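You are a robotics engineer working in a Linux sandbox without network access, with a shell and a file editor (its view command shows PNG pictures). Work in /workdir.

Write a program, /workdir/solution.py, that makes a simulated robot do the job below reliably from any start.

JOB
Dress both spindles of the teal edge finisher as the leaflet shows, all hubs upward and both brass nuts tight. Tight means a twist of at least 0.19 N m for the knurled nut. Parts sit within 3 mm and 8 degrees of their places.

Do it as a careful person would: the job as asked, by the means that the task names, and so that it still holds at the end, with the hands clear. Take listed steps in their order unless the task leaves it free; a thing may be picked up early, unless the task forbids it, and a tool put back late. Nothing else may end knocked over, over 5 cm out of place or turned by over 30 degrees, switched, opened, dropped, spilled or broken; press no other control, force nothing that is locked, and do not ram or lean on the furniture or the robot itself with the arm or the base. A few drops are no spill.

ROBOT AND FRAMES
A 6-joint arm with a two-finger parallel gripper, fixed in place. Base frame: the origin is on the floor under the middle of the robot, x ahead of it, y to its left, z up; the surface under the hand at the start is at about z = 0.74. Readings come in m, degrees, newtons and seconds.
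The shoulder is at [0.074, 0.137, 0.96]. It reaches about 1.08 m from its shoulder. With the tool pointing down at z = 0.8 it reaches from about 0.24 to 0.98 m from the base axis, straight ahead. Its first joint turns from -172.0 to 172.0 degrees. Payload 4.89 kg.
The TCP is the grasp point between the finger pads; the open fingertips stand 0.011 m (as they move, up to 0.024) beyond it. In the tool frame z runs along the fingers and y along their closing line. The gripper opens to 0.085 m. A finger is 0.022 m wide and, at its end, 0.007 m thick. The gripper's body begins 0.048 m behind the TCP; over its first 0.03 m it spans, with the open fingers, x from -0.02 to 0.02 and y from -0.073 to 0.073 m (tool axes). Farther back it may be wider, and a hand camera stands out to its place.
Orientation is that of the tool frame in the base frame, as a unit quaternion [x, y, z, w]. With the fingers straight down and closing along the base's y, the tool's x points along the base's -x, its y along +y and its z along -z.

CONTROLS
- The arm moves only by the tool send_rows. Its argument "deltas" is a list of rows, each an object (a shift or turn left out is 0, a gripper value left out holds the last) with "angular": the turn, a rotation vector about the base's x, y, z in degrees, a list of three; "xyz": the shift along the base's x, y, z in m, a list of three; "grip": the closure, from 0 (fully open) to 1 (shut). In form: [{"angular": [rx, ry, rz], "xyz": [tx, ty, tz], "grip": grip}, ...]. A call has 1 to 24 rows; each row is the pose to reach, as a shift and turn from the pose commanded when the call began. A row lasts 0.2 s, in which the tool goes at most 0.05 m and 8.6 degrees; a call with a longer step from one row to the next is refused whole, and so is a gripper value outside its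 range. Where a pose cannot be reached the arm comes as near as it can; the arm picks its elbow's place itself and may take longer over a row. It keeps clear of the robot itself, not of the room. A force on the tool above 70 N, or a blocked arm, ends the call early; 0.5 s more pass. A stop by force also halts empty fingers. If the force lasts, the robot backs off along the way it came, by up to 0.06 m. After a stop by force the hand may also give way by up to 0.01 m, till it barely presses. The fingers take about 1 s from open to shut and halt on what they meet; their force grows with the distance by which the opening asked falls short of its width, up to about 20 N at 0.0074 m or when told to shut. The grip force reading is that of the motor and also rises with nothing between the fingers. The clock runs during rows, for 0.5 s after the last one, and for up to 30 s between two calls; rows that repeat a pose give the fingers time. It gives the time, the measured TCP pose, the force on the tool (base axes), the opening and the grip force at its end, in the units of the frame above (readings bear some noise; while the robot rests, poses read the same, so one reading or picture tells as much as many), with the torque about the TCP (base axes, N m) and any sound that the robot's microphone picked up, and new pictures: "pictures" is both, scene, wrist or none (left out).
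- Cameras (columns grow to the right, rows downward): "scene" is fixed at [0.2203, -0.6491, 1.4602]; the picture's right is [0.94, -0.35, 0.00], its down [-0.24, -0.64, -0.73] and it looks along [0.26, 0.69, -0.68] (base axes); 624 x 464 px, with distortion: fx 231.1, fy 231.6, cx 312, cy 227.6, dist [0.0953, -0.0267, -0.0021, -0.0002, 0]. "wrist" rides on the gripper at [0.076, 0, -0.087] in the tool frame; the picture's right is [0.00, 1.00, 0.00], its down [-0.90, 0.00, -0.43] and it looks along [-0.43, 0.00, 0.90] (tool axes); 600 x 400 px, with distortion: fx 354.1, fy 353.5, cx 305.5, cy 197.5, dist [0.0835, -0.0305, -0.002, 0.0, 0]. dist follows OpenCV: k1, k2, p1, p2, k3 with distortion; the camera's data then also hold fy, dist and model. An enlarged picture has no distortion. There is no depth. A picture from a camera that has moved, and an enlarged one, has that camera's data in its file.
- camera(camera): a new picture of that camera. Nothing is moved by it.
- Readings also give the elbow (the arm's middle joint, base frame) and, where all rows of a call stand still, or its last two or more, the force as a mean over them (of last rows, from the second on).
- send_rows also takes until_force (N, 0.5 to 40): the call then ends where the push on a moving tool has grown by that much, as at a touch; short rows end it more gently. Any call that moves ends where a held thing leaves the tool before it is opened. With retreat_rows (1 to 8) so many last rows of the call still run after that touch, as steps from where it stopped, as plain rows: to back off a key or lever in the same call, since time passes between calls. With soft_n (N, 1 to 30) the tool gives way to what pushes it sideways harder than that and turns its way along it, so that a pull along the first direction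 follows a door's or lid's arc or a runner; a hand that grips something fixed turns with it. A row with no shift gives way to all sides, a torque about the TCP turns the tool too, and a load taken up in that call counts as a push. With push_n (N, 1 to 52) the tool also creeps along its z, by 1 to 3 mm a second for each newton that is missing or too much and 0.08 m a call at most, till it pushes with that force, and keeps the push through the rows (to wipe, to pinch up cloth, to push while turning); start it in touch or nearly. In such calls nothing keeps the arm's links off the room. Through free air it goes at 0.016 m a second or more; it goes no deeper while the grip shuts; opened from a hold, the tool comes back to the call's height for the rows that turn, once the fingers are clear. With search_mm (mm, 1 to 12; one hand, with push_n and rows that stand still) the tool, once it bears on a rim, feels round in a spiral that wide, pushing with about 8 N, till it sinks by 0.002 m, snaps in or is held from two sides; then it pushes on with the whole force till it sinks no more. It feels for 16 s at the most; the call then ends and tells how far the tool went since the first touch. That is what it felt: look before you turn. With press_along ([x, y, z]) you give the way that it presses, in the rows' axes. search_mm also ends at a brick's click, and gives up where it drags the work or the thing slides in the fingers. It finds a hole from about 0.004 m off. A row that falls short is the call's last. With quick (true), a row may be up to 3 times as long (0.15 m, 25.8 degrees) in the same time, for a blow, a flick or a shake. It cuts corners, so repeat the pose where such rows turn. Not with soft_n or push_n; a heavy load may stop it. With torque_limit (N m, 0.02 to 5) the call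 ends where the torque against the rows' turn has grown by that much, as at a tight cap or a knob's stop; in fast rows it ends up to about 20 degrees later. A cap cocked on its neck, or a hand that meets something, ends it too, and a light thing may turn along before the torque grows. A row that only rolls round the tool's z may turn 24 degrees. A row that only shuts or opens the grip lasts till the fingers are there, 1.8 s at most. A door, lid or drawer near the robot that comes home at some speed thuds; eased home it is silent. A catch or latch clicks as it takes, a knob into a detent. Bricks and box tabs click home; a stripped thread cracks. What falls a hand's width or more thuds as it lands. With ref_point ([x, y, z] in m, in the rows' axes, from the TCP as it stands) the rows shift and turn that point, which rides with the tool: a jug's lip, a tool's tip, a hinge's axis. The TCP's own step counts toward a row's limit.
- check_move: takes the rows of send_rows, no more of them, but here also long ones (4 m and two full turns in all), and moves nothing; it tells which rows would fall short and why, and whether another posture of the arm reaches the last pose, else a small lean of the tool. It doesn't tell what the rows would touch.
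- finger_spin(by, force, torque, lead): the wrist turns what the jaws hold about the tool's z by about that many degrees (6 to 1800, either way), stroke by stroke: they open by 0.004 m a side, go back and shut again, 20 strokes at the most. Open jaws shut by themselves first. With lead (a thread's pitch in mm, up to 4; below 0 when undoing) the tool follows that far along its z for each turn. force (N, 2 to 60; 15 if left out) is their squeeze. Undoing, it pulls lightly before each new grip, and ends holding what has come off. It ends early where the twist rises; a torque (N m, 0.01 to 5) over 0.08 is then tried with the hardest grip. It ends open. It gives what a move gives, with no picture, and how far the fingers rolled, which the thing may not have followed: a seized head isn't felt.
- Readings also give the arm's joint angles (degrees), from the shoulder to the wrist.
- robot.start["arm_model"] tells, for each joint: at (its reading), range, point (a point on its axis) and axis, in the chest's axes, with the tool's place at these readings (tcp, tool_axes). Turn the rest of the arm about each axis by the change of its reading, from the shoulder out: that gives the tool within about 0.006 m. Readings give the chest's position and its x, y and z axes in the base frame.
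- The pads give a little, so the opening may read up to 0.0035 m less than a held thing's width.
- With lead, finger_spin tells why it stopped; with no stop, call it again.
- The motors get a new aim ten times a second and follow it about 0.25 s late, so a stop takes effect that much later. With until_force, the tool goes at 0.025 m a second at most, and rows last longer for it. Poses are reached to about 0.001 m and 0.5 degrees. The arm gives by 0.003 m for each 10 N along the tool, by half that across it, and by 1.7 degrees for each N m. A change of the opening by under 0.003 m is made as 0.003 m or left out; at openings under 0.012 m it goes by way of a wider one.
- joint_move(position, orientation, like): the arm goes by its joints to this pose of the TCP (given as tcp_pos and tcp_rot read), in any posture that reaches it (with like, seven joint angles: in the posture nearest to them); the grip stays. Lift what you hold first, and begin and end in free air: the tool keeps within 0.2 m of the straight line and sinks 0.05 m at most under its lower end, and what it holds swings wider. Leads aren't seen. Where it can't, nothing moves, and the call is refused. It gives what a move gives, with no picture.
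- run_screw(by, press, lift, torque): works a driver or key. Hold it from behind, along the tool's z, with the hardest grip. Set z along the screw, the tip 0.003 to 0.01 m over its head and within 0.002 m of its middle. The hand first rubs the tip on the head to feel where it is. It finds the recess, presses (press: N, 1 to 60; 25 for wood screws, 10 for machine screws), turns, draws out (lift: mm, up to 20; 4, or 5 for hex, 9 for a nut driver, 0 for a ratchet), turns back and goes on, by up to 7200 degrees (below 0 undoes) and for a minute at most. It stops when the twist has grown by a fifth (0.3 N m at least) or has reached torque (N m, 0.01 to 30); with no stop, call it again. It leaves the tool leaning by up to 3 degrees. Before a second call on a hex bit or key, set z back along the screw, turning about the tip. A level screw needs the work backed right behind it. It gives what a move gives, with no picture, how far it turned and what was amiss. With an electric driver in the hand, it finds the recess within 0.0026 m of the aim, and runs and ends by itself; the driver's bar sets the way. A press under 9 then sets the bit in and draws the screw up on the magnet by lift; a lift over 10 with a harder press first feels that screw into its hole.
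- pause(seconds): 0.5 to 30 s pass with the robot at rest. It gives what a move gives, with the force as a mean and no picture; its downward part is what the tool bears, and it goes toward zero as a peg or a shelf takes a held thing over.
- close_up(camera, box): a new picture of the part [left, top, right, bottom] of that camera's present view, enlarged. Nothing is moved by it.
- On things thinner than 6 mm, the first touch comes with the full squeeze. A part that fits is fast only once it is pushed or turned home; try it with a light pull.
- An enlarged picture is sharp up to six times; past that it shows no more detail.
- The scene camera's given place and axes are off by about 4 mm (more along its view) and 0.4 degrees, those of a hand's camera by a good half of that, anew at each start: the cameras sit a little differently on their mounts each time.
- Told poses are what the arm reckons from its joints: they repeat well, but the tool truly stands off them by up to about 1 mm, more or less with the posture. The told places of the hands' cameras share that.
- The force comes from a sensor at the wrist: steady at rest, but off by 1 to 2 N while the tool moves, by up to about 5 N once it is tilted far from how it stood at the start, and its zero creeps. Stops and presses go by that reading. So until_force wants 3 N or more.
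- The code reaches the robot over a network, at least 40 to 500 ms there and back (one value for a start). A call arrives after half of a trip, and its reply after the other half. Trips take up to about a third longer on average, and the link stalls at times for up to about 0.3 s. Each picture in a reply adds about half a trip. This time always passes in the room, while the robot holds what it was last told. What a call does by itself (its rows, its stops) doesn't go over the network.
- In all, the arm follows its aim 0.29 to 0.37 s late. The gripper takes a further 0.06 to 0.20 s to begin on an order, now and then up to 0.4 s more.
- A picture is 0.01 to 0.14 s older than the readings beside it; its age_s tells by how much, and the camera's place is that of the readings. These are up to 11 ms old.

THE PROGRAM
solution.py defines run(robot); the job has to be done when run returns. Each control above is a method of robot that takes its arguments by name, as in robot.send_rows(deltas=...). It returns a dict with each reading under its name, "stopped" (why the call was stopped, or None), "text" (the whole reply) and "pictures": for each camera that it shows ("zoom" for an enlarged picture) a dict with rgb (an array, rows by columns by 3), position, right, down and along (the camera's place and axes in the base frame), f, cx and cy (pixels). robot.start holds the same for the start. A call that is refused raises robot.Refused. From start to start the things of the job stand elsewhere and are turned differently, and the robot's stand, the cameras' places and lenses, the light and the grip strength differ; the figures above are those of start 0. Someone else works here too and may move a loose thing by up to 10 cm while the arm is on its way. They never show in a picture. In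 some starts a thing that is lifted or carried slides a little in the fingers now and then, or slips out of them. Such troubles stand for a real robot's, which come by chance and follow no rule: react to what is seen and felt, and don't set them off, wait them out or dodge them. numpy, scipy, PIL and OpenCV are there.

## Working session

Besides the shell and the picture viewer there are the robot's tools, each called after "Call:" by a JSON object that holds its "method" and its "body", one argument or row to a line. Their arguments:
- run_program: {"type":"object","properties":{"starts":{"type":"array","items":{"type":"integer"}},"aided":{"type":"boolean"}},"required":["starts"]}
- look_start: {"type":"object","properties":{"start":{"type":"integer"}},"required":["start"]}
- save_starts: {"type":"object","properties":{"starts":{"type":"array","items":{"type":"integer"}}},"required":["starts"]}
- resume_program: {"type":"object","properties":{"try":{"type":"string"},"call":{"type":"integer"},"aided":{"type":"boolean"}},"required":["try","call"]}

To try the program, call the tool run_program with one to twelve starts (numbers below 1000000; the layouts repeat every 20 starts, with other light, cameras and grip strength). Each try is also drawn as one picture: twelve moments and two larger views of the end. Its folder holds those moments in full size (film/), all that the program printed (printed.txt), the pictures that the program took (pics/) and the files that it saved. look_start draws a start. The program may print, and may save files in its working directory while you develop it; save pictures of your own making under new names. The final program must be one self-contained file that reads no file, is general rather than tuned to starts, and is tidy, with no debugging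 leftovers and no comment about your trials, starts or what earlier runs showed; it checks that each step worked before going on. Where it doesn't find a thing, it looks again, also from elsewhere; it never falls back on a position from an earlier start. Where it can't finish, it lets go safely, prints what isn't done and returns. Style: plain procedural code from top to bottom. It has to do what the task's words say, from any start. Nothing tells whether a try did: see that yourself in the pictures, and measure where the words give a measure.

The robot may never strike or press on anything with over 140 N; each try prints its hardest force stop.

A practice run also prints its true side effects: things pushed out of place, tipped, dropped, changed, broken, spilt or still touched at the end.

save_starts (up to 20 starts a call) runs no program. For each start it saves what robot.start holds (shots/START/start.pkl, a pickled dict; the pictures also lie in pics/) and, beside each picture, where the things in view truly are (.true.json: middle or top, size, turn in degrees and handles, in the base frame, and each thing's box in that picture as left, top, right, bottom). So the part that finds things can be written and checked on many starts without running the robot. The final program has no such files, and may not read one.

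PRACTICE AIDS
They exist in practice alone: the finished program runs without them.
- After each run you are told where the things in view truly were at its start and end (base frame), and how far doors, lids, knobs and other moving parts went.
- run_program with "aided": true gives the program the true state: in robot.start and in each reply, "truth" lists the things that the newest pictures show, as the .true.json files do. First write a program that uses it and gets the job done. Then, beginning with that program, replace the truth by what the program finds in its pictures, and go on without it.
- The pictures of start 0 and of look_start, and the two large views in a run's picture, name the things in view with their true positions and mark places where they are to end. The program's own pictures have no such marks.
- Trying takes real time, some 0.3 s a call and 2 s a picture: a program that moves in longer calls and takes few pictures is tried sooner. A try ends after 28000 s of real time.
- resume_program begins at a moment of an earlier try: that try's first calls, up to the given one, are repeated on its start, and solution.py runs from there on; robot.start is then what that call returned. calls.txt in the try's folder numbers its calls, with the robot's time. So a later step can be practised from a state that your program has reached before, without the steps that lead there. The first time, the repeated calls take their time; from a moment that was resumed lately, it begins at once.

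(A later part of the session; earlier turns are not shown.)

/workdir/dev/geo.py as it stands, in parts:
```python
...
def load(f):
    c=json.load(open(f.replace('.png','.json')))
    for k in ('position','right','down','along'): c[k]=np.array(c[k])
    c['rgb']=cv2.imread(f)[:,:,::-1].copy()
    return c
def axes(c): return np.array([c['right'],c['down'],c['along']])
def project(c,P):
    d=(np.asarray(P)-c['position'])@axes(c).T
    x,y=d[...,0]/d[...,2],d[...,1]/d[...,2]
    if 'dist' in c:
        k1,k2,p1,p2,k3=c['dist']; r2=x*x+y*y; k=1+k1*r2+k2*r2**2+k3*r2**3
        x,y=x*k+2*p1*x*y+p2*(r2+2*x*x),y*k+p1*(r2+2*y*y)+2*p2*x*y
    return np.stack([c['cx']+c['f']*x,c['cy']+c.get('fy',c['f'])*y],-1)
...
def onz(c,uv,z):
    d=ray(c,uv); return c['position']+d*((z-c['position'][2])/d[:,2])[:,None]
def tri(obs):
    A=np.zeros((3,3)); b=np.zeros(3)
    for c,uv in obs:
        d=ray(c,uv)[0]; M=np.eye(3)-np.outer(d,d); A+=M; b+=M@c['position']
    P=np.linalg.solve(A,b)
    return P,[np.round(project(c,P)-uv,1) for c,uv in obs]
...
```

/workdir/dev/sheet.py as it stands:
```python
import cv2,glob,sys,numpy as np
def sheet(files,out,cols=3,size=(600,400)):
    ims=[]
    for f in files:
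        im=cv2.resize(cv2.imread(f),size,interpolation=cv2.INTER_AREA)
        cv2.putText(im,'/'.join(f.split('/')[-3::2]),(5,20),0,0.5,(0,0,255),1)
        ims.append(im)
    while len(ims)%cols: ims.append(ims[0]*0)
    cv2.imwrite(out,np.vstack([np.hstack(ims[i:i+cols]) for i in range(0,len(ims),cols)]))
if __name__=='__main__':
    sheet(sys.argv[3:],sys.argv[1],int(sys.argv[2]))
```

```bash
cd /workdir; head -30 runs/006_start0/printed.txt | cut -c1-220; sed -n 20,60p runs/006_start0/calls.txt | tr '\n' ';'
```

```text
t=2.3 tcp_pos=[0.7458, 0.1261, 0.954] tcp_rot=[0.0, 1.0, 0.001, 0.0] contact_force=[-1.1, -0.6, 0.2] wrist_torque=[0.09, -0.15, -0.01] gripper_width=0.0852 grasp_force=0.1 stopped=None
t=5.7 tcp_pos=[0.7161, 0.0961, 0.9541] tcp_rot=[0.708, 0.706, -0.001, 0.0] contact_force=[0.3, -1.0, 0.5] wrist_torque=[0.17, 0.05, -0.01] gripper_width=0.0852 grasp_force=0.0 stopped=None
t=9.7 tcp_pos=[0.7157, 0.1228, 0.9542] tcp_rot=[0.999, 0.033, 0.0, -0.004] contact_force=[-0.4, -0.6, 0.1] wrist_torque=[0.08, -0.07, -0.03] gripper_width=0.0852 grasp_force=0.1 stopped=None
t=16.4 tcp_pos=[0.7158, 0.1259, 0.9538] tcp_rot=[-0.001, 0.985, -0.001, 0.174] contact_force=[-0.2, -0.8, 0.3] wrist_torque=[0.13, -0.06, 0.01] gripper_width=0.0852 grasp_force=0.1 stopped=None
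t=18.1 tcp_pos=[0.7663, 0.1255, 1.0934] tcp_rot=[0.0, 1.0, 0.003, -0.001] contact_force=[0.1, -0.8, 0.8] wrist_torque=[0.13, 0.01, -0.02] gripper_width=0.0852 grasp_force=0.2 stopped=None
t=20.3 tcp_pos=[0.7464, -0.0244, 0.9542] tcp_rot=[0.0, 1.0, -0.001, 0.001] contact_force=[-0.2, 0.0, 1.1] wrist_torque=[0.01, -0.02, -0.01] gripper_width=0.0852 grasp_force=0.2 stopped=None
t=23.7 tcp_pos=[0.716, -0.0544, 0.9541] tcp_rot=[0.709, 0.705, 0.0, -0.001] contact_force=[0.2, -0.6, 0.6] wrist_torque=[0.1, 0.02, -0.01] gripper_width=0.0852 grasp_force=0.0 stopped=None
t=28.1 tcp_pos=[0.7151, -0.0223, 0.9538] tcp_rot=[0.997, -0.079, 0.0, -0.001] contact_force=[-0.2, -1.2, 0.7] wrist_torque=[0.2, -0.01, -0.01] gripper_width=0.0852 grasp_force=0.2 stopped=None
t=29.1 tcp_pos=[0.7151, -0.0223, 0.9538] tcp_rot=[0.997, -0.079, 0.0, -0.001] contact_force=[-0.1, -1.3, 0.7] wrist_torque=[0.2, 0.0, -0.01] gripper_width=0.0852 grasp_force=0.2 stopped=None
t=30.1 tcp_pos=[0.7149, -0.0236, 0.9538] tcp_rot=[0.997, -0.079, 0.001, -0.005] contact_force=[0.5, -0.8, 0.6] wrist_torque=[0.13, 0.08, -0.02] gripper_width=0.0852 grasp_force=0.0 stopped=None
g 0 t=33.6 tcp_pos=[0.7118, -0.0301, 0.9535] tcp_rot=[0.996, -0.088, 0.003, -0.009] contact_force=[0.2, -0.8, 0.5] wrist_torque=[0.12, 0.05, -0.01] gripper_width=0.0852 grasp_force=0.0 stopped=None
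Traceback (most recent call last):
  File "solution.py", line 56, in run
    r=move(robot,[0.45,-0.35,0.745],ori(0),step=0.002,until_force=4); print('  touch',short(r))
  File "solution.py", line 14, in move
    move(robot,p0+d/2,R.from_rotvec(np.radians(rv/2))*q0,grip,step); return move(robot,p,q,grip,step,**kw)
                                                                            ~~~~^^^^^^^^^^^^^^^^^^^^^^^^^^
  File "solution.py", line 14, in move
    move(robot,p0+d/2,R.from_rotvec(np.radians(rv/2))*q0,grip,step); return move(robot,p,q,grip,step,**kw)
                                                                            ~~~~^^^^^^^^^^^^^^^^^^^^^^^^^^
  File "solution.py", line 14, in move
    move(robot,p0+d/2,R.from_rotvec(np.radians(rv/2))*q0,grip,step); return move(robot,p,q,grip,step,**kw)
                                                                            ~~~~^^^^^^^^^^^^^^^^^^^^^^^^^^
  File "solution.py", line 19, in move
    S['r']=robot.send_rows(deltas=rows,**kw)
20 29.1 s send_rows;21 29.1 s close_up;22 30.1 s send_rows;23 30.1 s close_up;24 31.0 s send_rows;25 31.9 s send_rows;26 33.6 s send_rows;27 35.5 s send_rows;28 37.2 s send_rows;29 38.7 s send_rows;30 40.4 s send_rows;31 41.9 s send_rows;32 43.4 s send_rows;33 44.9 s send_rows;34 46.4 s send_rows;35 47.9 s send_rows;36 49.2 s send_rows;37 50.5 s send_rows;38 51.8 s send_rows;39 53.0 s send_rows;40 54.5 s send_rows;41 56.0 s send_rows;42 57.5 s send_rows;43 58.8 s send_rows;44 60.1 s send_rows;45 61.4 s send_rows;46 62.7 s send_rows;47 64.0 s send_rows;48 65.3 s send_rows;49 66.6 s send_rows;50 67.9 s send_rows;51 69.2 s send_rows;52 70.5 s send_rows;53 71.8 s send_rows;54 73.1 s send_rows;55 74.2 s send_rows;56 75.2 s send_rows;57 76.3 s send_rows;58 77.4 s send_rows;59 78.5 s send_rows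;60 79.6 s send_rows;
```

```bash
cd /workdir; cat > dev/lib0.py <<'E'
import numpy as np, pickle, cv2
from scipy.spatial.transform import Rotation as R
DOWN=R.from_quat([0,1,0,0])
S={}
def init(robot):
    S['r']=r=robot.start; S['p']=np.array(r['tcp_pos']); S['q']=R.from_quat(r['tcp_rot'])
    M=S['q'].as_matrix(); S['yaw']=np.degrees(np.arctan2(-M[0,1],M[1,1])); S['tilt']=0
def pose():
    return np.array(S['r']['tcp_pos']),R.from_quat(S['r']['tcp_rot'])
def ori(yaw,tilt=0):
    return R.from_euler('z',yaw,degrees=True)*R.from_euler('y',-tilt,degrees=True)*DOWN
def move(robot,p,yaw=None,tilt=None,grip=None,step=0.04,turn=8,hold=1,**kw):
    p=np.array(p,float); p0,y0,t0=S['p'],S['yaw'],S['tilt']
    yaw=y0 if yaw is None else yaw; tilt=t0 if tilt is None else tilt
    n=int(max(1,np.ceil(np.linalg.norm(p-p0)/step),np.ceil(np.hypot(yaw-y0,tilt-t0)/turn)))
    way=[(p0+(p-p0)*s,y0+(yaw-y0)*s,t0+(tilt-t0)*s) for s in np.arange(1,n+1)/n]+[(p,yaw,tilt)]*hold
    for i in range(0,len(way),20):
        rows=[{'xyz':list(a-S['p']),'angular':list(np.degrees((ori(b,c)*S['q'].inv()).as_rotvec()))} for a,b,c in way[i:i+20]]
        if grip is not None:
            for r in rows: r['grip']=grip
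        S['r']=r=robot.send_rows(deltas=rows,**kw)
        S['p'],S['yaw'],S['tilt']=way[i:i+20][-1]; S['q']=ori(S['yaw'],S['tilt'])
        if r['stopped'] or 'push_n' in kw:
            S['p']=np.array(r['tcp_pos'])
            if r['stopped']: break
    return r
def grip(robot,g,n=1):
    S['r']=robot.send_rows(deltas=[{'grip':g}]*n); return S['r']
def camera_pose():
    p,q=pose(); M=q.as_matrix()
    return dict(position=p+M@[0.076,0,-0.087],right=M@[0,1,0],down=M@[-0.9025,0,-0.4305],along=M@[-0.4305,0,0.9025],f=354.1,cx=305.5,cy=197.5)
def proj(c,P):
    d=np.array(P)-c['position']; z=d@c['along']
    x,y=d@c['right']/z,d@c['down']/z
    r2=x*x+y*y; k=1+0.0835*r2-0.0305*r2*r2
    return np.array([c['cx']+c['f']*x*k,c['cy']+c['f']*y*k])
def zoom(robot,P,w=100):
    u,v=proj(camera_pose(),P); h=w*2/3
    u=np.clip(u,w/2,600-w/2); v=np.clip(v,h/2,400-h/2)
    return robot.close_up(camera='wrist',box=[int(u-w/2),int(v-h/2),int(u+w/2),int(v+h/2)])['pictures']['zoom']
def scene_zoom(robot,P,w=110):
    c=robot.start['pictures']['scene']
    d=np.array(P)-c['position']; z=d@c['along']
    x,y=d@c['right']/z,d@c['down']/z
    r2=x*x+y*y; k=1+0.0953*r2-0.0267*r2*r2
    u,v=c['cx']+c['f']*x*k,c['cy']+c['f']*y*k
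    u=np.clip(u,w/2,624-w/2); v=np.clip(v,w*.37,464-w*.37)
    robot.close_up(camera='scene',box=[int(u-w/2),int(v-w*.37),int(u+w/2),int(v+w*.37)])
def short(r):
    e=(np.array(r['tcp_pos'])-S['p'])*1000; a=np.degrees((R.from_quat(r['tcp_rot'])*S['q'].inv()).as_rotvec())
    return f"t={r['t']} p={r['tcp_pos']} e={e.round(1).tolist()} a={a.round(2).tolist()} F={r['contact_force']} T={r['wrist_torque']} w={r['gripper_width']} g={r['grasp_force']} {r['stopped'] or ''}"
E
cat dev/lib0.py > solution.py; cat >> solution.py <<'E'
def run(robot):
    init(robot)
    for P in ([0.716,0.126,0.794],[0.716,-0.0245,0.794]):
        P=np.array(P)
        for yaw,tilt,d in ((0,0,[0.03,0,0.16]),(-90,0,[0,-0.03,0.16]),(90,0,[0,0.03,0.16]),(0,20,[0.0,0,0.16]),(0,0,[0.05,0,0.3])):
            r=move(robot,P+d,yaw,tilt)
            print(short(r))
            zoom(robot,P,130)
    move(robot,[0.45,-0.35,0.95],0,0)
    for d in ([0.0005,0,0],[0.0005,0,0],[0.0005,0,0],[-0.0005,0,0],[0,0.0005,0],[0,0,0],[0,0,0]):
        print(d,short(move(robot,S['p']+d)))
    for g in (0,0.2,0.4,0.55,0.7,0.85,1.0):
        move(robot,[0.45,-0.35,0.775],grip=g)
        r=grip(robot,g); print('g',g,short(r))
        r=move(robot,[0.45,-0.35,0.745],step=0.002,until_force=4); print('  touch',short(r))
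        r=robot.pause(seconds=0.6); S['r']=r; print('  pause',short(r))
    print(r['text'])
    move(robot,[0.45,-0.35,0.9])
    for yaw in (-30,60):
        r=move(robot,[0.42,-0.28,1.15],yaw,0,grip=0.5); print(short(r))
        scene_zoom(robot,[0.42,-0.28,1.22],170)
    for x,y,t in ((0.96,-0.49,25),(0.96,-0.49,30),(0.96,-0.49,35)):
        p0,q0=pose(); q=ori(-28,t)
        print(robot.check_move(deltas=[{'xyz':list(np.array([x,y,0.765])-p0),'angular':list(np.degrees((q*q0.inv()).as_rotvec()))}]))
E
```

```text
(no output)
```

Call:
{"method": "run_program", "body": {
  "starts": [0],
  "aided": true
}}

```text
start 0: the program ran to its end; ended at 93 s after 66 calls; force stops 0; side effects: none; picture: runs/007_start0/film.png
truly, at the start (base frame, m): steel flange middle [0.669, 0.329, 0.747], turned 99.0 degrees; bristle wheel middle [0.793, 0.29, 0.755], turned 97.0 degrees; grooved burnisher middle [0.508, 0.22, 0.754], turned -126.0 degrees; steel flange middle [0.862, 0.05, 0.747], turned 63.0 degrees; cotton wheel middle [0.509, -0.079, 0.754], turned 144.0 degrees; felt wheel middle [0.64, -0.257, 0.753], turned 19.0 degrees; spacer middle [0.839, -0.142, 0.746], turned -151.0 degrees; knurled nut middle [0.774, 0.468, 0.748], turned -72.0 degrees; knurled nut middle [0.57, 0.051, 0.748], turned 68.0 degrees
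truly, at the end (base frame, m): bristle wheel middle [0.793, 0.29, 0.755], turned 97.0 degrees; grooved burnisher middle [0.508, 0.22, 0.754], turned -126.0 degrees; steel flange middle [0.862, 0.05, 0.747], turned 63.0 degrees; cotton wheel middle [0.509, -0.079, 0.754], turned 144.0 degrees; felt wheel middle [0.64, -0.257, 0.753], turned 19.0 degrees; spacer middle [0.839, -0.142, 0.746], turned -151.0 degrees; knurled nut middle [0.57, 0.051, 0.748], turned 68.0 degrees
re': [0.793, 0.29, 0.755], 'size': [0.1, 0.1, 0.03], 'yaw': 97.0, 'tilt': 0, 'foot_top_z': [0.74, 0.77]}, {'name': 'grooved burnisher', 'centre': [0.508, 0.22, 0.754], 'size': [0.048, 0.048, 0.028], 'yaw': -126.0, 'tilt': 0, 'foot_top_z': [0.74, 0.768]}, {'name': 'steel flange', 'centre': [0.862, 0.05, 0.747], 'size': [0.048, 0.048, 0.014], 'yaw': 63.0, 'tilt': 0, 'foot_top_z': [0.74, 0.754]}, {'name': 'cotton wheel', 'centre': [0.509, -0.079, 0.754], 'size': [0.1, 0.1, 0.028], 'yaw': 144.0, 'tilt': 0, 'foot_top_z': [0.74, 0.768]}, {'name': 'felt wheel', 'centre': [0.64, -0.257, 0.753], 'size': [0.09, 0.09, 0.026], 'yaw': 19.0, 'tilt': 0, 'foot_top_z': [0.74, 0.766]}, {'name': 'spacer', 'centre': [0.839, -0.142, 0.746], 'size': [0.026, 0.026, 0.012], 'yaw': -151.0, 'tilt': 0, 'foot_top_z': [0.74, 0.752]}, {'name': 'knurled nut', 'centre': [0.774, 0.468, 0.748], 'size': [0.034, 0.034, 0.016], 'yaw': -72.0, 'tilt': 0, 'foot_top_z': [0.74, 0.756]}, {'name': 'knurled nut', 'centre': [0.57, 0.051, 0.748], 'size': [0.034, 0.034, 0.016], 'yaw': 68.0, 'tilt': 0, 'foot_top_z': [0.74, 0.756]}], 'pictures': {}}
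{'stopped': None, 'text': 'every row is in reach', 'every row is in reach': '', 'truth': [{'name': 'steel flange', 'centre': [0.669, 0.329, 0.747], 'size': [0.048, 0.048, 0.014], 'yaw': 99.0, 'tilt': 0, 'foot_top_z': [0.74, 0.754]}, {'name': 'bristle wheel', 'centre': [0.793, 0.29, 0.755], 'size': [0.1, 0.1, 0.03], 'yaw': 97.0, 'tilt': 0, 'foot_top_z': [0.74, 0.77]}, {'name': 'grooved burnisher', 'centre': [0.508, 0.22, 0.754], 'size': [0.048, 0.048, 0.028], 'yaw': -126.0, 'tilt': 0, 'foot_top_z': [0.74, 0.768]}, {'name': 'steel flange', 'centre': [0.862, 0.05, 0.747], 'size': [0.048, 0.048, 0.014], 'yaw': 63.0, 'tilt': 0, 'foot_top_z': [0.74, 0.754]}, {'name': 'cotton wheel', 'centre': [0.509, -0.079, 0.754], 'size': [0.1, 0.1, 0.028], 'yaw': 144.0, 'tilt': 0, 'foot_top_z': [0.74, 0.768]}, {'name': 'felt wheel', 'centre': [0.64, -0.257, 0.753], 'size': [0.09, 0.09, 0.026], 'yaw': 19.0, 'tilt': 0, 'foot_top_z': [0.74, 0.766]}, {'name': 'spacer', 'centre': [0.839, -0.142, 0.746], 'size': [0.026, 0.026, 0.012], 'yaw': -151.0, 'tilt': 0, 'foot_top_z': [0.74, 0.752]}, {'name': 'knurled nut', 'centre': [0.774, 0.468, 0.748], 'size': [0.034, 0.034, 0.016], 'yaw': -72.0, 'tilt': 0, 'foot_top_z': [0.74, 0.756]}, {'name': 'knurled nut', 'centre': [0.57, 0.051, 0.748], 'size': [0.034, 0.034, 0.016], 'yaw': 68.0, 'tilt': 0, 'foot_top_z': [0.74, 0.756]}], 'pictures': {}}
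```

```bash
cd /workdir; cut -c1-400 runs/007_start0/printed.txt; python3 dev/sheet.py dev/a.png 3 runs/007_start0/pics/*zoom.png
```

```text
t=2.3 p=[0.746, 0.126, 0.954] e=[0.0, 0.0, -0.0] a=[0.11, 0.0, -0.11] F=[-1.2, -0.6, 0.3] T=[0.09, -0.15, -0.01] w=0.0852 g=0.1 
t=5.7 p=[0.7163, 0.0962, 0.9539] e=[0.3, 0.2, -0.1] a=[0.24, -0.08, -0.0] F=[0.3, -0.7, 0.5] T=[0.13, 0.06, -0.02] w=0.0852 g=0.0 
t=11.9 p=[0.7158, 0.1565, 0.9539] e=[-0.2, 0.5, -0.1] a=[0.08, 0.08, 0.0] F=[-0.4, -1.1, 0.4] T=[0.17, -0.06, 0.0] w=0.0852 g=0.1 
t=15.3 p=[0.7158, 0.1262, 0.9542] e=[-0.2, 0.2, 0.2] a=[0.15, 0.08, -0.21] F=[-0.4, -0.9, -0.6] T=[0.15, -0.11, 0.0] w=0.0852 g=0.0 
t=17.1 p=[0.7654, 0.126, 1.0943] e=[-0.6, 0.0, 0.3] a=[0.0, -0.11, -0.23] F=[0.0, -0.8, 0.3] T=[0.12, 0.0, -0.02] w=0.0852 g=0.0 
t=19.2 p=[0.7458, -0.0244, 0.954] e=[-0.2, 0.1, -0.0] a=[0.0, -0.23, -0.23] F=[0.1, -1.3, 0.6] T=[0.2, 0.02, 0.0] w=0.0852 g=0.1 
t=22.6 p=[0.7156, -0.054, 0.954] e=[-0.4, 0.5, -0.0] a=[0.0, 0.0, -0.16] F=[-0.1, -0.6, 0.6] T=[0.13, 0.0, -0.03] w=0.0852 g=0.1 
t=28.9 p=[0.7157, 0.0055, 0.954] e=[-0.3, 0.0, -0.0] a=[0.08, -0.24, 0.16] F=[0.2, -1.0, 0.3] T=[0.16, 0.04, 0.0] w=0.0852 g=0.2 
t=32.2 p=[0.7162, -0.0244, 0.9544] e=[0.2, 0.1, 0.4] a=[0.0, -0.04, 0.0] F=[0.0, -0.9, -0.2] T=[0.13, -0.04, -0.02] w=0.0852 g=0.1 
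t=34.0 p=[0.7655, -0.0244, 1.0943] e=[-0.5, 0.1, 0.3] a=[0.0, -0.23, -0.11] F=[-0.2, -0.3, 0.5] T=[0.05, -0.02, -0.03] w=0.0852 g=0.1 
[0.0005, 0, 0] t=38.5 p=[0.45, -0.35, 0.9501] e=[-0.5, 0.0, 0.1] a=[-0.11, 0.11, -0.11] F=[0.6, -0.4, 0.3] T=[0.08, 0.11, 0.01] w=0.0852 g=0.1 
[0.0005, 0, 0] t=39.6 p=[0.4507, -0.3506, 0.9501] e=[-0.3, -0.6, 0.1] a=[-0.11, 0.11, -0.11] F=[0.5, -0.2, 0.3] T=[0.06, 0.1, 0.0] w=0.0852 g=0.1 
[0.0005, 0, 0] t=40.7 p=[0.451, -0.3494, 0.9502] e=[-0.5, 0.6, 0.2] a=[-0.11, 0.11, -0.11] F=[0.1, -0.4, 0.4] T=[0.09, 0.04, 0.01] w=0.0852 g=0.1 
[-0.0005, 0, 0] t=41.8 p=[0.451, -0.3494, 0.9502] e=[0.0, 0.6, 0.2] a=[-0.11, 0.11, -0.11] F=[0.3, -0.5, 0.4] T=[0.09, 0.06, 0.0] w=0.0852 g=0.0 
[0, 0.0005, 0] t=42.9 p=[0.451, -0.3494, 0.9502] e=[0.0, 0.1, 0.2] a=[-0.11, 0.11, -0.11] F=[0.4, -0.4, 0.3] T=[0.08, 0.08, 0.01] w=0.0852 g=0.0 
[0, 0, 0] t=43.9 p=[0.451, -0.3494, 0.9502] e=[0.0, 0.1, 0.2] a=[-0.11, 0.11, -0.11] F=[0.4, -0.5, 0.2] T=[0.11, 0.08, 0.0] w=0.0852 g=0.0 
[0, 0, 0] t=45.0 p=[0.451, -0.3494, 0.9502] e=[0.0, 0.1, 0.2] a=[-0.11, 0.11, -0.11] F=[0.2, -0.6, 0.3] T=[0.12, 0.05, 0.0] w=0.0852 g=0.1 
g 0 t=47.8 p=[0.4498, -0.3496, 0.7756] e=[-0.2, 0.4, 0.6] a=[-0.11, 0.11, -0.11] F=[0.0, -0.3, 0.9] T=[0.07, -0.01, 0.01] w=0.0852 g=0.0 
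  touch t=51.4 p=[0.4498, -0.3497, 0.7511] e=[0.0, 0.0, 0.0] a=[0.0, 0.11, -0.11] F=[0.2, -0.4, 1.2] T=[0.06, -0.01, -0.03] w=0.0852 g=0.0 stopped in row 15: the force on the tool changed by as much as was asked; the commanded pose now lies on the row's line, as far along as the tool got
  pause t=52.5 p=[0.4498, -0.3497, 0.7512] e=[0.0, 0.0, 0.1] a=[-0.11, 0.11, -0.11] F=[0.0, -0.3, 0.8] T=[0.05, 0.0, -0.02] w=0.0852 g=0.2 
g 0.2 t=54.5 p=[0.4498, -0.3497, 0.7753] e=[-0.2, 0.3, 0.3] a=[-0.11, 0.11, -0.11] F=[0.6, -0.8, 0.5] T=[0.13, 0.09, -0.01] w=0.0684 g=0.1 
  touch t=57.5 p=[0.45, -0.3504, 0.757] e=[0.0, 0.0, 0.0] a=[0.0, 0.0, -0.11] F=[-0.1, -0.8, 1.5] T=[0.18, -0.03, 0.0] w=0.0684 g=0.3 stopped in row 13: the force on the tool changed by as much as was asked; the commanded pose now lies on the row's line, as far along as the tool got
  pause t=58.7 p=[0.45, -0.3504, 0.7571] e=[0.0, 0.0, 0.1] a=[0.0, 0.0, -0.11] F=[0.0, -0.9, 1.5] T=[0.19, -0.01, 0.0] w=0.0684 g=0.3 
g 0.4 t=60.7 p=[0.4497, -0.3502, 0.775] e=[-0.3, -0.2, 0.0] a=[0.0, 0.0, -0.11] F=[0.0, -1.4, -0.3] T=[0.21, 0.01, -0.02] w=0.0516 g=0.2 
  touch t=63.2 p=[0.4498, -0.3504, 0.7609] e=[0.0, 0.0, 0.0] a=[0.0, 0.0, -0.11] F=[0.1, -0.9, 1.3] T=[0.17, 0.0, 0.0] w=0.0516 g=0.0 stopped in row 10: the force on the tool changed by as much as was asked; the commanded pose now lies on the row's line, as far along as the tool got
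  pause t=64.3 p=[0.4498, -0.3504, 0.7609] e=[0.0, 0.0, 0.0] a=[0.0, 0.0, -0.11] F=[0.1, -1.1, 1.3] T=[0.19, 0.01, 0.01] w=0.0516 g=0.3 
g 0.55 t=66.3 p=[0.45, -0.3493, 0.7749] e=[0.0, 0.7, -0.1] a=[0.0, 0.0, -0.11] F=[0.4, -1.3, -0.3] T=[0.21, 0.06, -0.03] w=0.0384 g=0.1 
  touch t=68.6 p=[0.4501, -0.3494, 0.7631] e=[0.0, 0.0, 0.0] a=[0.0, 0.0, -0.11] F=[0.1, -0.6, 0.6] T=[0.14, 0.0, -0.01] w=0.0384 g=0.3 stopped in row 9: the force on the tool changed by as much as was asked; the commanded pose now lies on the row's line, as far along as the tool got
  pause t=69.7 p=[0.4501, -0.3494, 0.7631] e=[0.0, 0.0, 0.0] a=[0.0, 0.0, -0.11] F=[0.0, -0.8, 0.6] T=[0.16, -0.01, -0.01] w=0.0384 g=0.3 
g 0.7 t=71.7 p=[0.4499, -0.3493, 0.7747] e=[-0.1, 0.7, -0.3] a=[0.0, 0.0, -0.11] F=[0.0, -1.0, -0.1] T=[0.18, -0.02, 0.0] w=0.0255 g=0.1 
  touch t=73.9 p=[0.4499, -0.3493, 0.7641] e=[0.0, 0.0, 0.0] a=[0.0, 0.0, -0.11] F=[0.3, -0.8, 0.9] T=[0.15, 0.04, -0.01] w=0.0255 g=0.2 stopped in row 8: the force on the tool changed by as much as was asked; the commanded pose now lies on the row's line, as far along as the tool got
  pause t=75.0 p=[0.4499, -0.3493, 0.7641] e=[0.0, 0.0, 0.0] a=[0.0, 0.0, -0.11] F=[0.1, -0.7, 0.9] T=[0.15, 0.04, 0.0] w=0.0255 g=0.0 
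g 0.85 t=77.0 p=[0.4504, -0.3505, 0.775] e=[0.4, -0.5, 0.0] a=[0.0, 0.0, -0.11] F=[0.0, -0.9, 0.1] T=[0.15, 0.0, -0.03] w=0.0129 g=0.2 
  touch t=79.1 p=[0.4501, -0.3506, 0.7645] e=[0.0, 0.0, 0.0] a=[0.11, 0.0, -0.11] F=[0.2, -0.4, 0.8] T=[0.08, 0.0, 0.0] w=0.0123 g=0.0 stopped in row 8: the force on the tool changed by as much as was asked; the commanded pose now lies on the row's line, as far along as the tool got
  pause t=80.3 p=[0.4501, -0.3506, 0.7645] e=[0.0, 0.0, 0.0] a=[0.0, 0.0, -0.11] F=[0.0, -0.6, 0.7] T=[0.12, 0.01, 0.0] w=0.0129 g=0.1 
g 1.0 t=82.2 p=[0.4503, -0.3504, 0.7749] e=[0.3, -0.4, -0.1] a=[0.0, 0.0, -0.11] F=[0.1, -1.1, -0.3] T=[0.19, 0.0, -0.02] w=0.0 g=16.6 
  touch t=84.4 p=[0.4502, -0.3507, 0.764] e=[0.0, 0.0, 0.0] a=[0.0, 0.0, -0.11] F=[0.8, -1.8, 1.1] T=[0.27, 0.1, 0.0] w=0.0 g=16.5 stopped in row 8: the force on the tool changed by as much as was asked; the commanded pose now lies on the row's line, as far along as the tool got
  pause t=85.5 p=[0.4502, -0.3507, 0.764] e=[0.0, 0.0, 0.0] a=[0.0, 0.0, -0.11] F=[0.6, -1.7, 1.0] T=[0.27, 0.1, 0.01] w=0.0 g=16.4 
t: 85.5
tcp_pos: [0.4502, -0.3507, 0.764]
tcp_rot: [0.001, 1.0, 0.0, 0.0]
contact_force: [0.6, -1.7, 1.0]
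mean force: [0.73, -1.62, 0.96]
wrist_torque: [0.27, 0.1, 0.01]
gripper_width: 0.0
grasp_force: 16.4
joint angles: [-56.7, 27.6, 0.0, 119.9, 147.4, 90.0, -56.7]
elbow: [0.1739, -0.1609, 1.3371]
chest position: [-0.0001, -0.0, 0.9599]
chest axes: [[1.0, 0.0, 0.0], [0.0, 1.0, 0.0], [0.0, 0.0, 1.0]]
t=89.5 p=[0.4199, -0.2788, 1.1498] e=[-0.1, 1.2, -0.2] a=[-0.06, -0.22, -0.13] F=[-0.1, -1.1, -0.4] T=[0.18, -0.03, -0.01] w=0.0429 g=0.1 
t=92.9 p=[0.4195, -0.2797, 1.1499] e=[-0.5, 0.3, -0.1] a=[0.02, -0.26, -0.1] F=[0.3, -0.7, 0.3] T=[0.14, 0.05, 0.0] w=0.0429 g=0.1 
{'stopped': None, 'text': 'would fall short: row 1 (row 1: joint 3 at its end (1 is at the shoulder); short by 0.007 m and 1.0 degrees; no clear posture reaches the last pose from here)', 'would fall short': 'row 1 (row 1: joint 3 at its end (1 is at the shoulder); short by 0.007 m and 1.0 degrees; no clear posture reaches the last pose from here)', 'truth': [{'name': 'steel flange', 'centre': [0.
{'stopped': None, 'text': 'every row is in reach', 'every row is in reach': '', 'truth': [{'name': 'steel flange', 'centre': [0.669, 0.329, 0.747], 'size': [0.048, 0.048, 0.014], 'yaw': 99.0, 'tilt': 0, 'foot_top_z': [0.74, 0.754]}, {'name': 'bristle wheel', 'centre': [0.793, 0.29, 0.755], 'size': [0.1, 0.1, 0.03], 'yaw': 97.0, 'tilt': 0, 'foot_top_z': [0.74, 0.77]}, {'name': 'grooved burnisher', 
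{'stopped': None, 'text': 'every row is in reach', 'every row is in reach': '', 'truth': [{'name': 'steel flange', 'centre': [0.669, 0.329, 0.747], 'size': [0.048, 0.048, 0.014], 'yaw': 99.0, 'tilt': 0, 'foot_top_z': [0.74, 0.754]}, {'name': 'bristle wheel', 'centre': [0.793, 0.29, 0.755], 'size': [0.1, 0.1, 0.03], 'yaw': 97.0, 'tilt': 0, 'foot_top_z': [0.74, 0.77]}, {'name': 'grooved burnisher', 
```

View /workdir/dev/a.png

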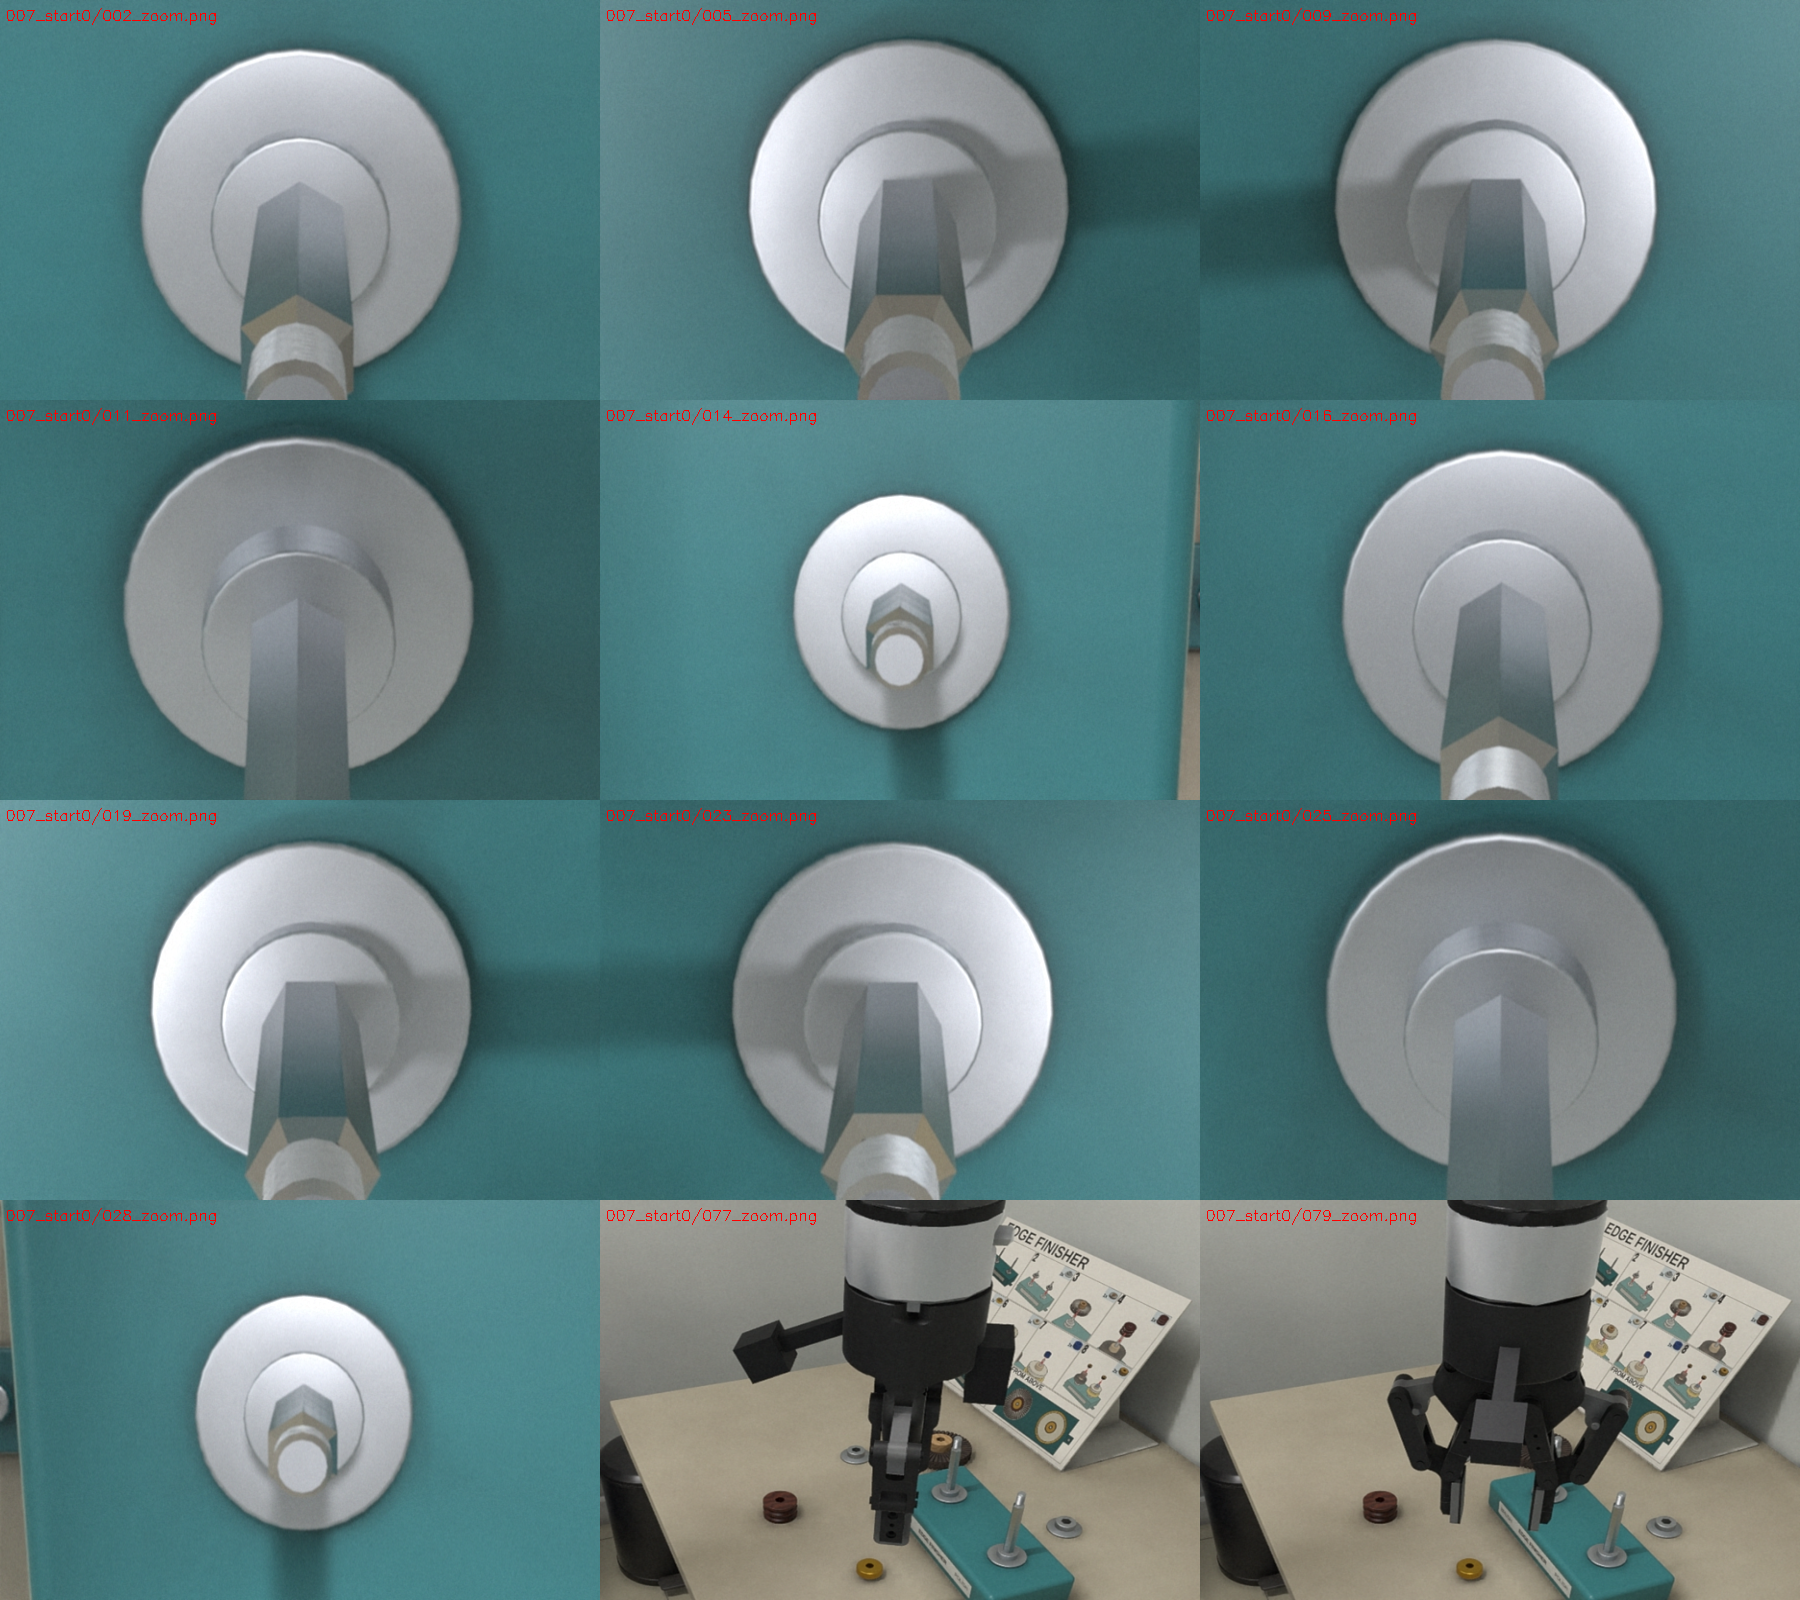

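```bash
cd /workdir; cat > dev/cal.py <<'E'
import sys,glob; sys.path.insert(0,'dev')
from geo import *
from scipy.optimize import least_squares
from scipy.ndimage import gaussian_filter1d
from scipy.spatial.transform import Rotation as R
def sample(c,P,img=None):
    uv=project(c,P).astype(np.float32)
    img=c['rgb'].astype(np.float32) if img is None else img
    return cv2.remap(img,uv[...,0],uv[...,1],cv2.INTER_LINEAR,borderMode=cv2.BORDER_CONSTANT,borderValue=(np.nan,)*3)
def collar(c,P):
    P=np.array(P,float); a=np.radians(np.arange(0,360,3.)); u=np.c_[np.cos(a),np.sin(a),0*a]
    for span in (0.006,0.002):
        r=np.arange(0.024-span,0.024+span,0.00005)
        v=sample(c,P+u[:,None]*r[None,:,None])[...,0]
        g=np.nan_to_num(-gaussian_filter1d(v,3,axis=1,order=1)); i=g.argmax(1); w=g.max(1)
        ok=w>0.3*np.median(w); pts=(P+u*r[i][:,None])[ok,:2]
        s=least_squares(lambda x:np.linalg.norm(pts-x[:2],axis=1)-x[2],[*P[:2],0.024],loss='cauchy',f_scale=0.0001)
        P[:2]=s.x[:2]
    return P,s.x[2],np.mean(abs(s.fun)<0.0003)
def fixed(c,x):
    A=axes(c); c=dict(c); c['position']=c['position']+x[:3]@A
    c['right'],c['down'],c['along']=R.from_rotvec(x[3:6]).as_matrix()@A
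    return c
if __name__=='__main__':
    obs=[]
    for k,f in enumerate(sorted(glob.glob('runs/007_start0/pics/*zoom.png'))[:10]):
        c=load(f); P,r,q=collar(c,[[0.716,0.126,0.794],[0.716,-0.0245,0.794]][k//5]); print(f,P.round(5),round(r,5),q)
        obs.append((c,k//5,project(c,P)))
    def res(x,obs):
        out=[]
        for c,k,uv in obs:
            P=np.r_[x[6+2*k:8+2*k],x[10]]; cc=fixed(c,x)
            out+=list((project(cc,P)-uv)/c['f']*np.linalg.norm(P-c['position'])/0.0001)
        return np.r_[out,x[:3]/0.002,x[3:6]/0.004]
    for sub in (obs,obs[:5],obs[5:]):
        s=least_squares(res,[0]*6+[0.716,0.126,0.716,-0.0245,0.794],args=(sub,),x_scale=0.001)
        J=s.jac; sd=np.sqrt(np.diag(np.linalg.pinv(J.T@J)))
        print((s.x[:3]*1000).round(2),np.degrees(s.x[3:6]).round(3),s.x[6:].round(5),'\n sd',(sd*1000).round(2),'\n',(s.fun[:-6]*0.1).round(2))
        if sub is obs: X=s.x
    for n,z,pts in [('003_zoom',0.754,[(296,147),(317,293)]),('008_zoom',0.77,[(302,131),(319,289)]),('013_zoom',.768,[(279,138),(338,282)]),('018_zoom',.768,[(314,140),(300,295)]),('023_zoom',.766,[(327,149),(300,302)]),('027_zoom',.752,[(315,141),(312,288)]),('032_zoom',.756,[(311,157),(311,265)])]:
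        print(onz(fixed(load(f'runs/005_start0/pics/{n}.png'),X),pts,z).mean(0).round(4))
    L=lambda n: fixed(load(f'runs/005_start0/pics/{n}.png'),X)
    print(tri([(L('049_wrist'),(330,292)),(L('053_wrist'),(251,277)),(L('056_wrist'),(221,213))]))
    print(tri([(L('043_wrist'),(213,190)),(L('053_wrist'),(579,270))]))
    L7=lambda n: fixed(load(f'runs/007_start0/pics/{n}_zoom.png'),X)
    print('hex foot',tri([(L7('002'),(299,182)),(L7('011'),(298,197))]),tri([(L7('016'),(301,182)),(L7('025'),(301,195))]))
    print('hex top corner',tri([(L7('002'),(296,294)),(L('041_zoom'),(54,274)),(L('037_zoom'),(352,365))]))
    print('hex top corner',tri([(L7('016'),(299,316)),(L('054_zoom'),(105,302)),(L('050_zoom'),(384,365))]))
    print(list(X))
E
python3 dev/cal.py
```

```text
runs/007_start0/pics/002_zoom.png [0.7194  0.12531 0.794  ] 0.02368 0.981651376146789
runs/007_start0/pics/005_zoom.png [0.7172  0.12337 0.794  ] 0.02365 0.8727272727272727
runs/007_start0/pics/009_zoom.png [0.71727 0.12718 0.794  ] 0.02364 0.944954128440367
runs/007_start0/pics/011_zoom.png [0.71896 0.12491 0.794  ] 0.0238 1.0
runs/007_start0/pics/014_zoom.png [0.71993 0.12525 0.794  ] 0.02365 0.975
runs/007_start0/pics/016_zoom.png [ 0.71944 -0.02504  0.794  ] 0.02368 0.9459459459459459
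runs/007_start0/pics/019_zoom.png [ 0.71722 -0.02671  0.794  ] 0.02366 0.8679245283018868
runs/007_start0/pics/023_zoom.png [ 0.71754 -0.02275  0.794  ] 0.02365 0.9629629629629629
runs/007_start0/pics/025_zoom.png [ 0.71942 -0.02489  0.794  ] 0.02379 1.0
runs/007_start0/pics/028_zoom.png [ 0.71994 -0.02434  0.794  ] 0.02363 0.9833333333333333
[ 0.89 -1.27 -1.42] [-0.143  0.199 -0.065] [ 0.71728  0.12522  0.71744 -0.02472  0.79254] 
 sd [0.21 0.31 1.71 2.05 1.31 2.17 0.05 0.05 0.05 0.05 0.78] 
 [-0.21 -0.15 -0.03  0.14 -0.12  0.04  0.12  0.15  0.18 -0.08  0.21 -0.03
  0.09 -0.01 -0.    0.02 -0.03 -0.15 -0.19  0.08]
[ 0.63 -1.3  -0.75] [-0.184  0.207 -0.27 ] [ 0.7173   0.12525  0.79374 -0.0245   0.79222] 
 sd [0.27 0.37 1.73 2.09 1.61 2.64 0.06 0.06 0.   0.   0.82] 
 [-0.11 -0.14  0.06  0.09 -0.09  0.05  0.14 -0.    0.   -0.01]
[ 1.03 -1.12 -0.85] [-0.18   0.145  0.205] [ 4.49101  1.2883   0.71741 -0.02475  0.79336] 
 sd [0.27 0.38 1.72 2.13 1.59 2.6   nan 0.   0.06 0.06 0.85] 
 [ 0.1  -0.03 -0.    0.05 -0.05 -0.01 -0.03 -0.   -0.02 -0.01]
[0.6693 0.3291 0.754 ]
[0.7926 0.2907 0.77  ]
[0.5076 0.2203 0.768 ]
[ 0.509  -0.0788  0.768 ]
[ 0.6407 -0.2567  0.766 ]
[ 0.839  -0.1414  0.752 ]
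[0.5695 0.0517 0.756 ]
(array([ 0.71724123, -0.02500041,  0.89504061]), [array([-0.7, -0.2]), array([0.6, 0.3]), array([-0.6, -0.2])])
(array([0.71516982, 0.12417674, 0.89006169]), [array([ 0.8, -0.2]), array([-0.3,  0.6])])
hex foot (array([0.71084937, 0.12520618, 0.7999145 ]), [array([-0.5, -0. ]), array([ 0.6, -0. ])]) (array([ 0.71034466, -0.02481319,  0.80217748]), [array([ 1.1, -0.2]), array([-1.3,  0. ])])
hex top corner (array([0.71459622, 0.12492552, 0.86204703]), [array([-2.2, 22.2]), array([10.7, -3.3]), array([-16.8,  -0.8])])
hex top corner (array([ 0.71472334, -0.02491726,  0.87069938]), [array([ 1.3, 24.1]), array([ 6.7, -2.3]), array([-18.2,  -3.2])])
[np.float64(0.000892075193328875), np.float64(-0.0012742012609413941), np.float64(-0.0014205996389426117), np.float64(-0.0025014628670266196), np.float64(0.0034658373760223936), np.float64(-0.0011265107956614456), np.float64(0.7172805122206551), np.float64(0.12521946080611915), np.float64(0.7174383319515504), np.float64(-0.02472176947083635), np.float64(0.7925401293336201)]/workdir/dev/cal.py:37: RuntimeWarning: invalid value encountered in sqrt
  J=s.jac; sd=np.sqrt(np.diag(np.linalg.pinv(J.T@J)))
```

```bash
cd /workdir; cat > dev/exp1.py <<'E'
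def ext(w): return np.interp(w,[0,.013,.0255,.0384,.0516,.0684,.0852],[.0243,.0247,.0243,.0233,.0211,.0173,.0113])
def G(w): return float(np.clip(1-w/0.0852,0,1))
def tr(r,name,xy):
    c=[t for t in r['truth'] if t['name']==name]
    if c:
        t=min(c,key=lambda t:np.hypot(*(np.array(t['centre'][:2])-xy))); return t['centre'],t['yaw'],t['tilt'],t['foot_top_z']
SP=[np.array([0.7173,0.1252]),np.array([0.7174,-0.0247])]
def run(robot):
    init(robot)
    jobs=[('steel flange',[0.669,0.329],99,0.028,0.014,0),('steel flange',[0.862,0.05],63,0.028,0.014,1),('bristle wheel',[0.793,0.29],97,0.036,0.03,0),('grooved burnisher',[0.508,0.22],-126,0.048,0.028,0),
          ('cotton wheel',[0.509,-0.079],144,0.036,0.028,1),('felt wheel',[0.64,-0.257],19,0.036,0.026,1),('spacer',[0.839,-0.142],-151,0.026,0.012,1)]
    for name,xy,yaw,hub,h,k in jobs:
        print('=====',name)
        y=(yaw+30+30)%60-30
        w=hub+0.010
        move(robot,[*xy,0.96],y,grip=G(w))
        r=move(robot,[*xy,0.74+h+0.028]); w=r['gripper_width']
        r=move(robot,[*xy,0.74+0.02],step=0.002,until_force=3); print('touch',short(r),'tip height',round(r['tcp_pos'][2]-ext(w)-0.74,4))
        zt=r['tcp_pos'][2]-ext(w)+0.0015
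        if 'burn' in name: zt=0.752
        move(robot,[*xy,zt+ext(hub)])
        r=grip(robot,1.0); print('grip',short(r))
        r=move(robot,[*xy,0.95]); print('lift',short(r))
        r=move(robot,[*SP[k],0.95],0); print('over',short(r))
        robot.camera(camera='wrist')
        zoom(robot,np.array(r['tcp_pos'])-[0,0,ext(hub)-(0.74+h-zt)],150)
        off=zt-0.74+ext(hub)
        move(robot,[*SP[k],0.902+off])
        r=move(robot,[*SP[k],0.80+off],step=0.003,until_force=6); print('down',short(r),'bottom z',round(r['tcp_pos'][2]-off,4))
        r=robot.camera(camera='wrist'); print(tr(r,name,SP[k]))
        r=grip(robot,G(hub+0.012)); print('open',short(r))
        r=move(robot,[*SP[k],0.95])
        r=robot.camera(camera='wrist'); print(tr(r,name,SP[k]))
        if tr(r,name,SP[k])[0][2]>0.88: return
E
cat dev/lib0.py dev/exp1.py > solution.py
```

```text
(no output)
```

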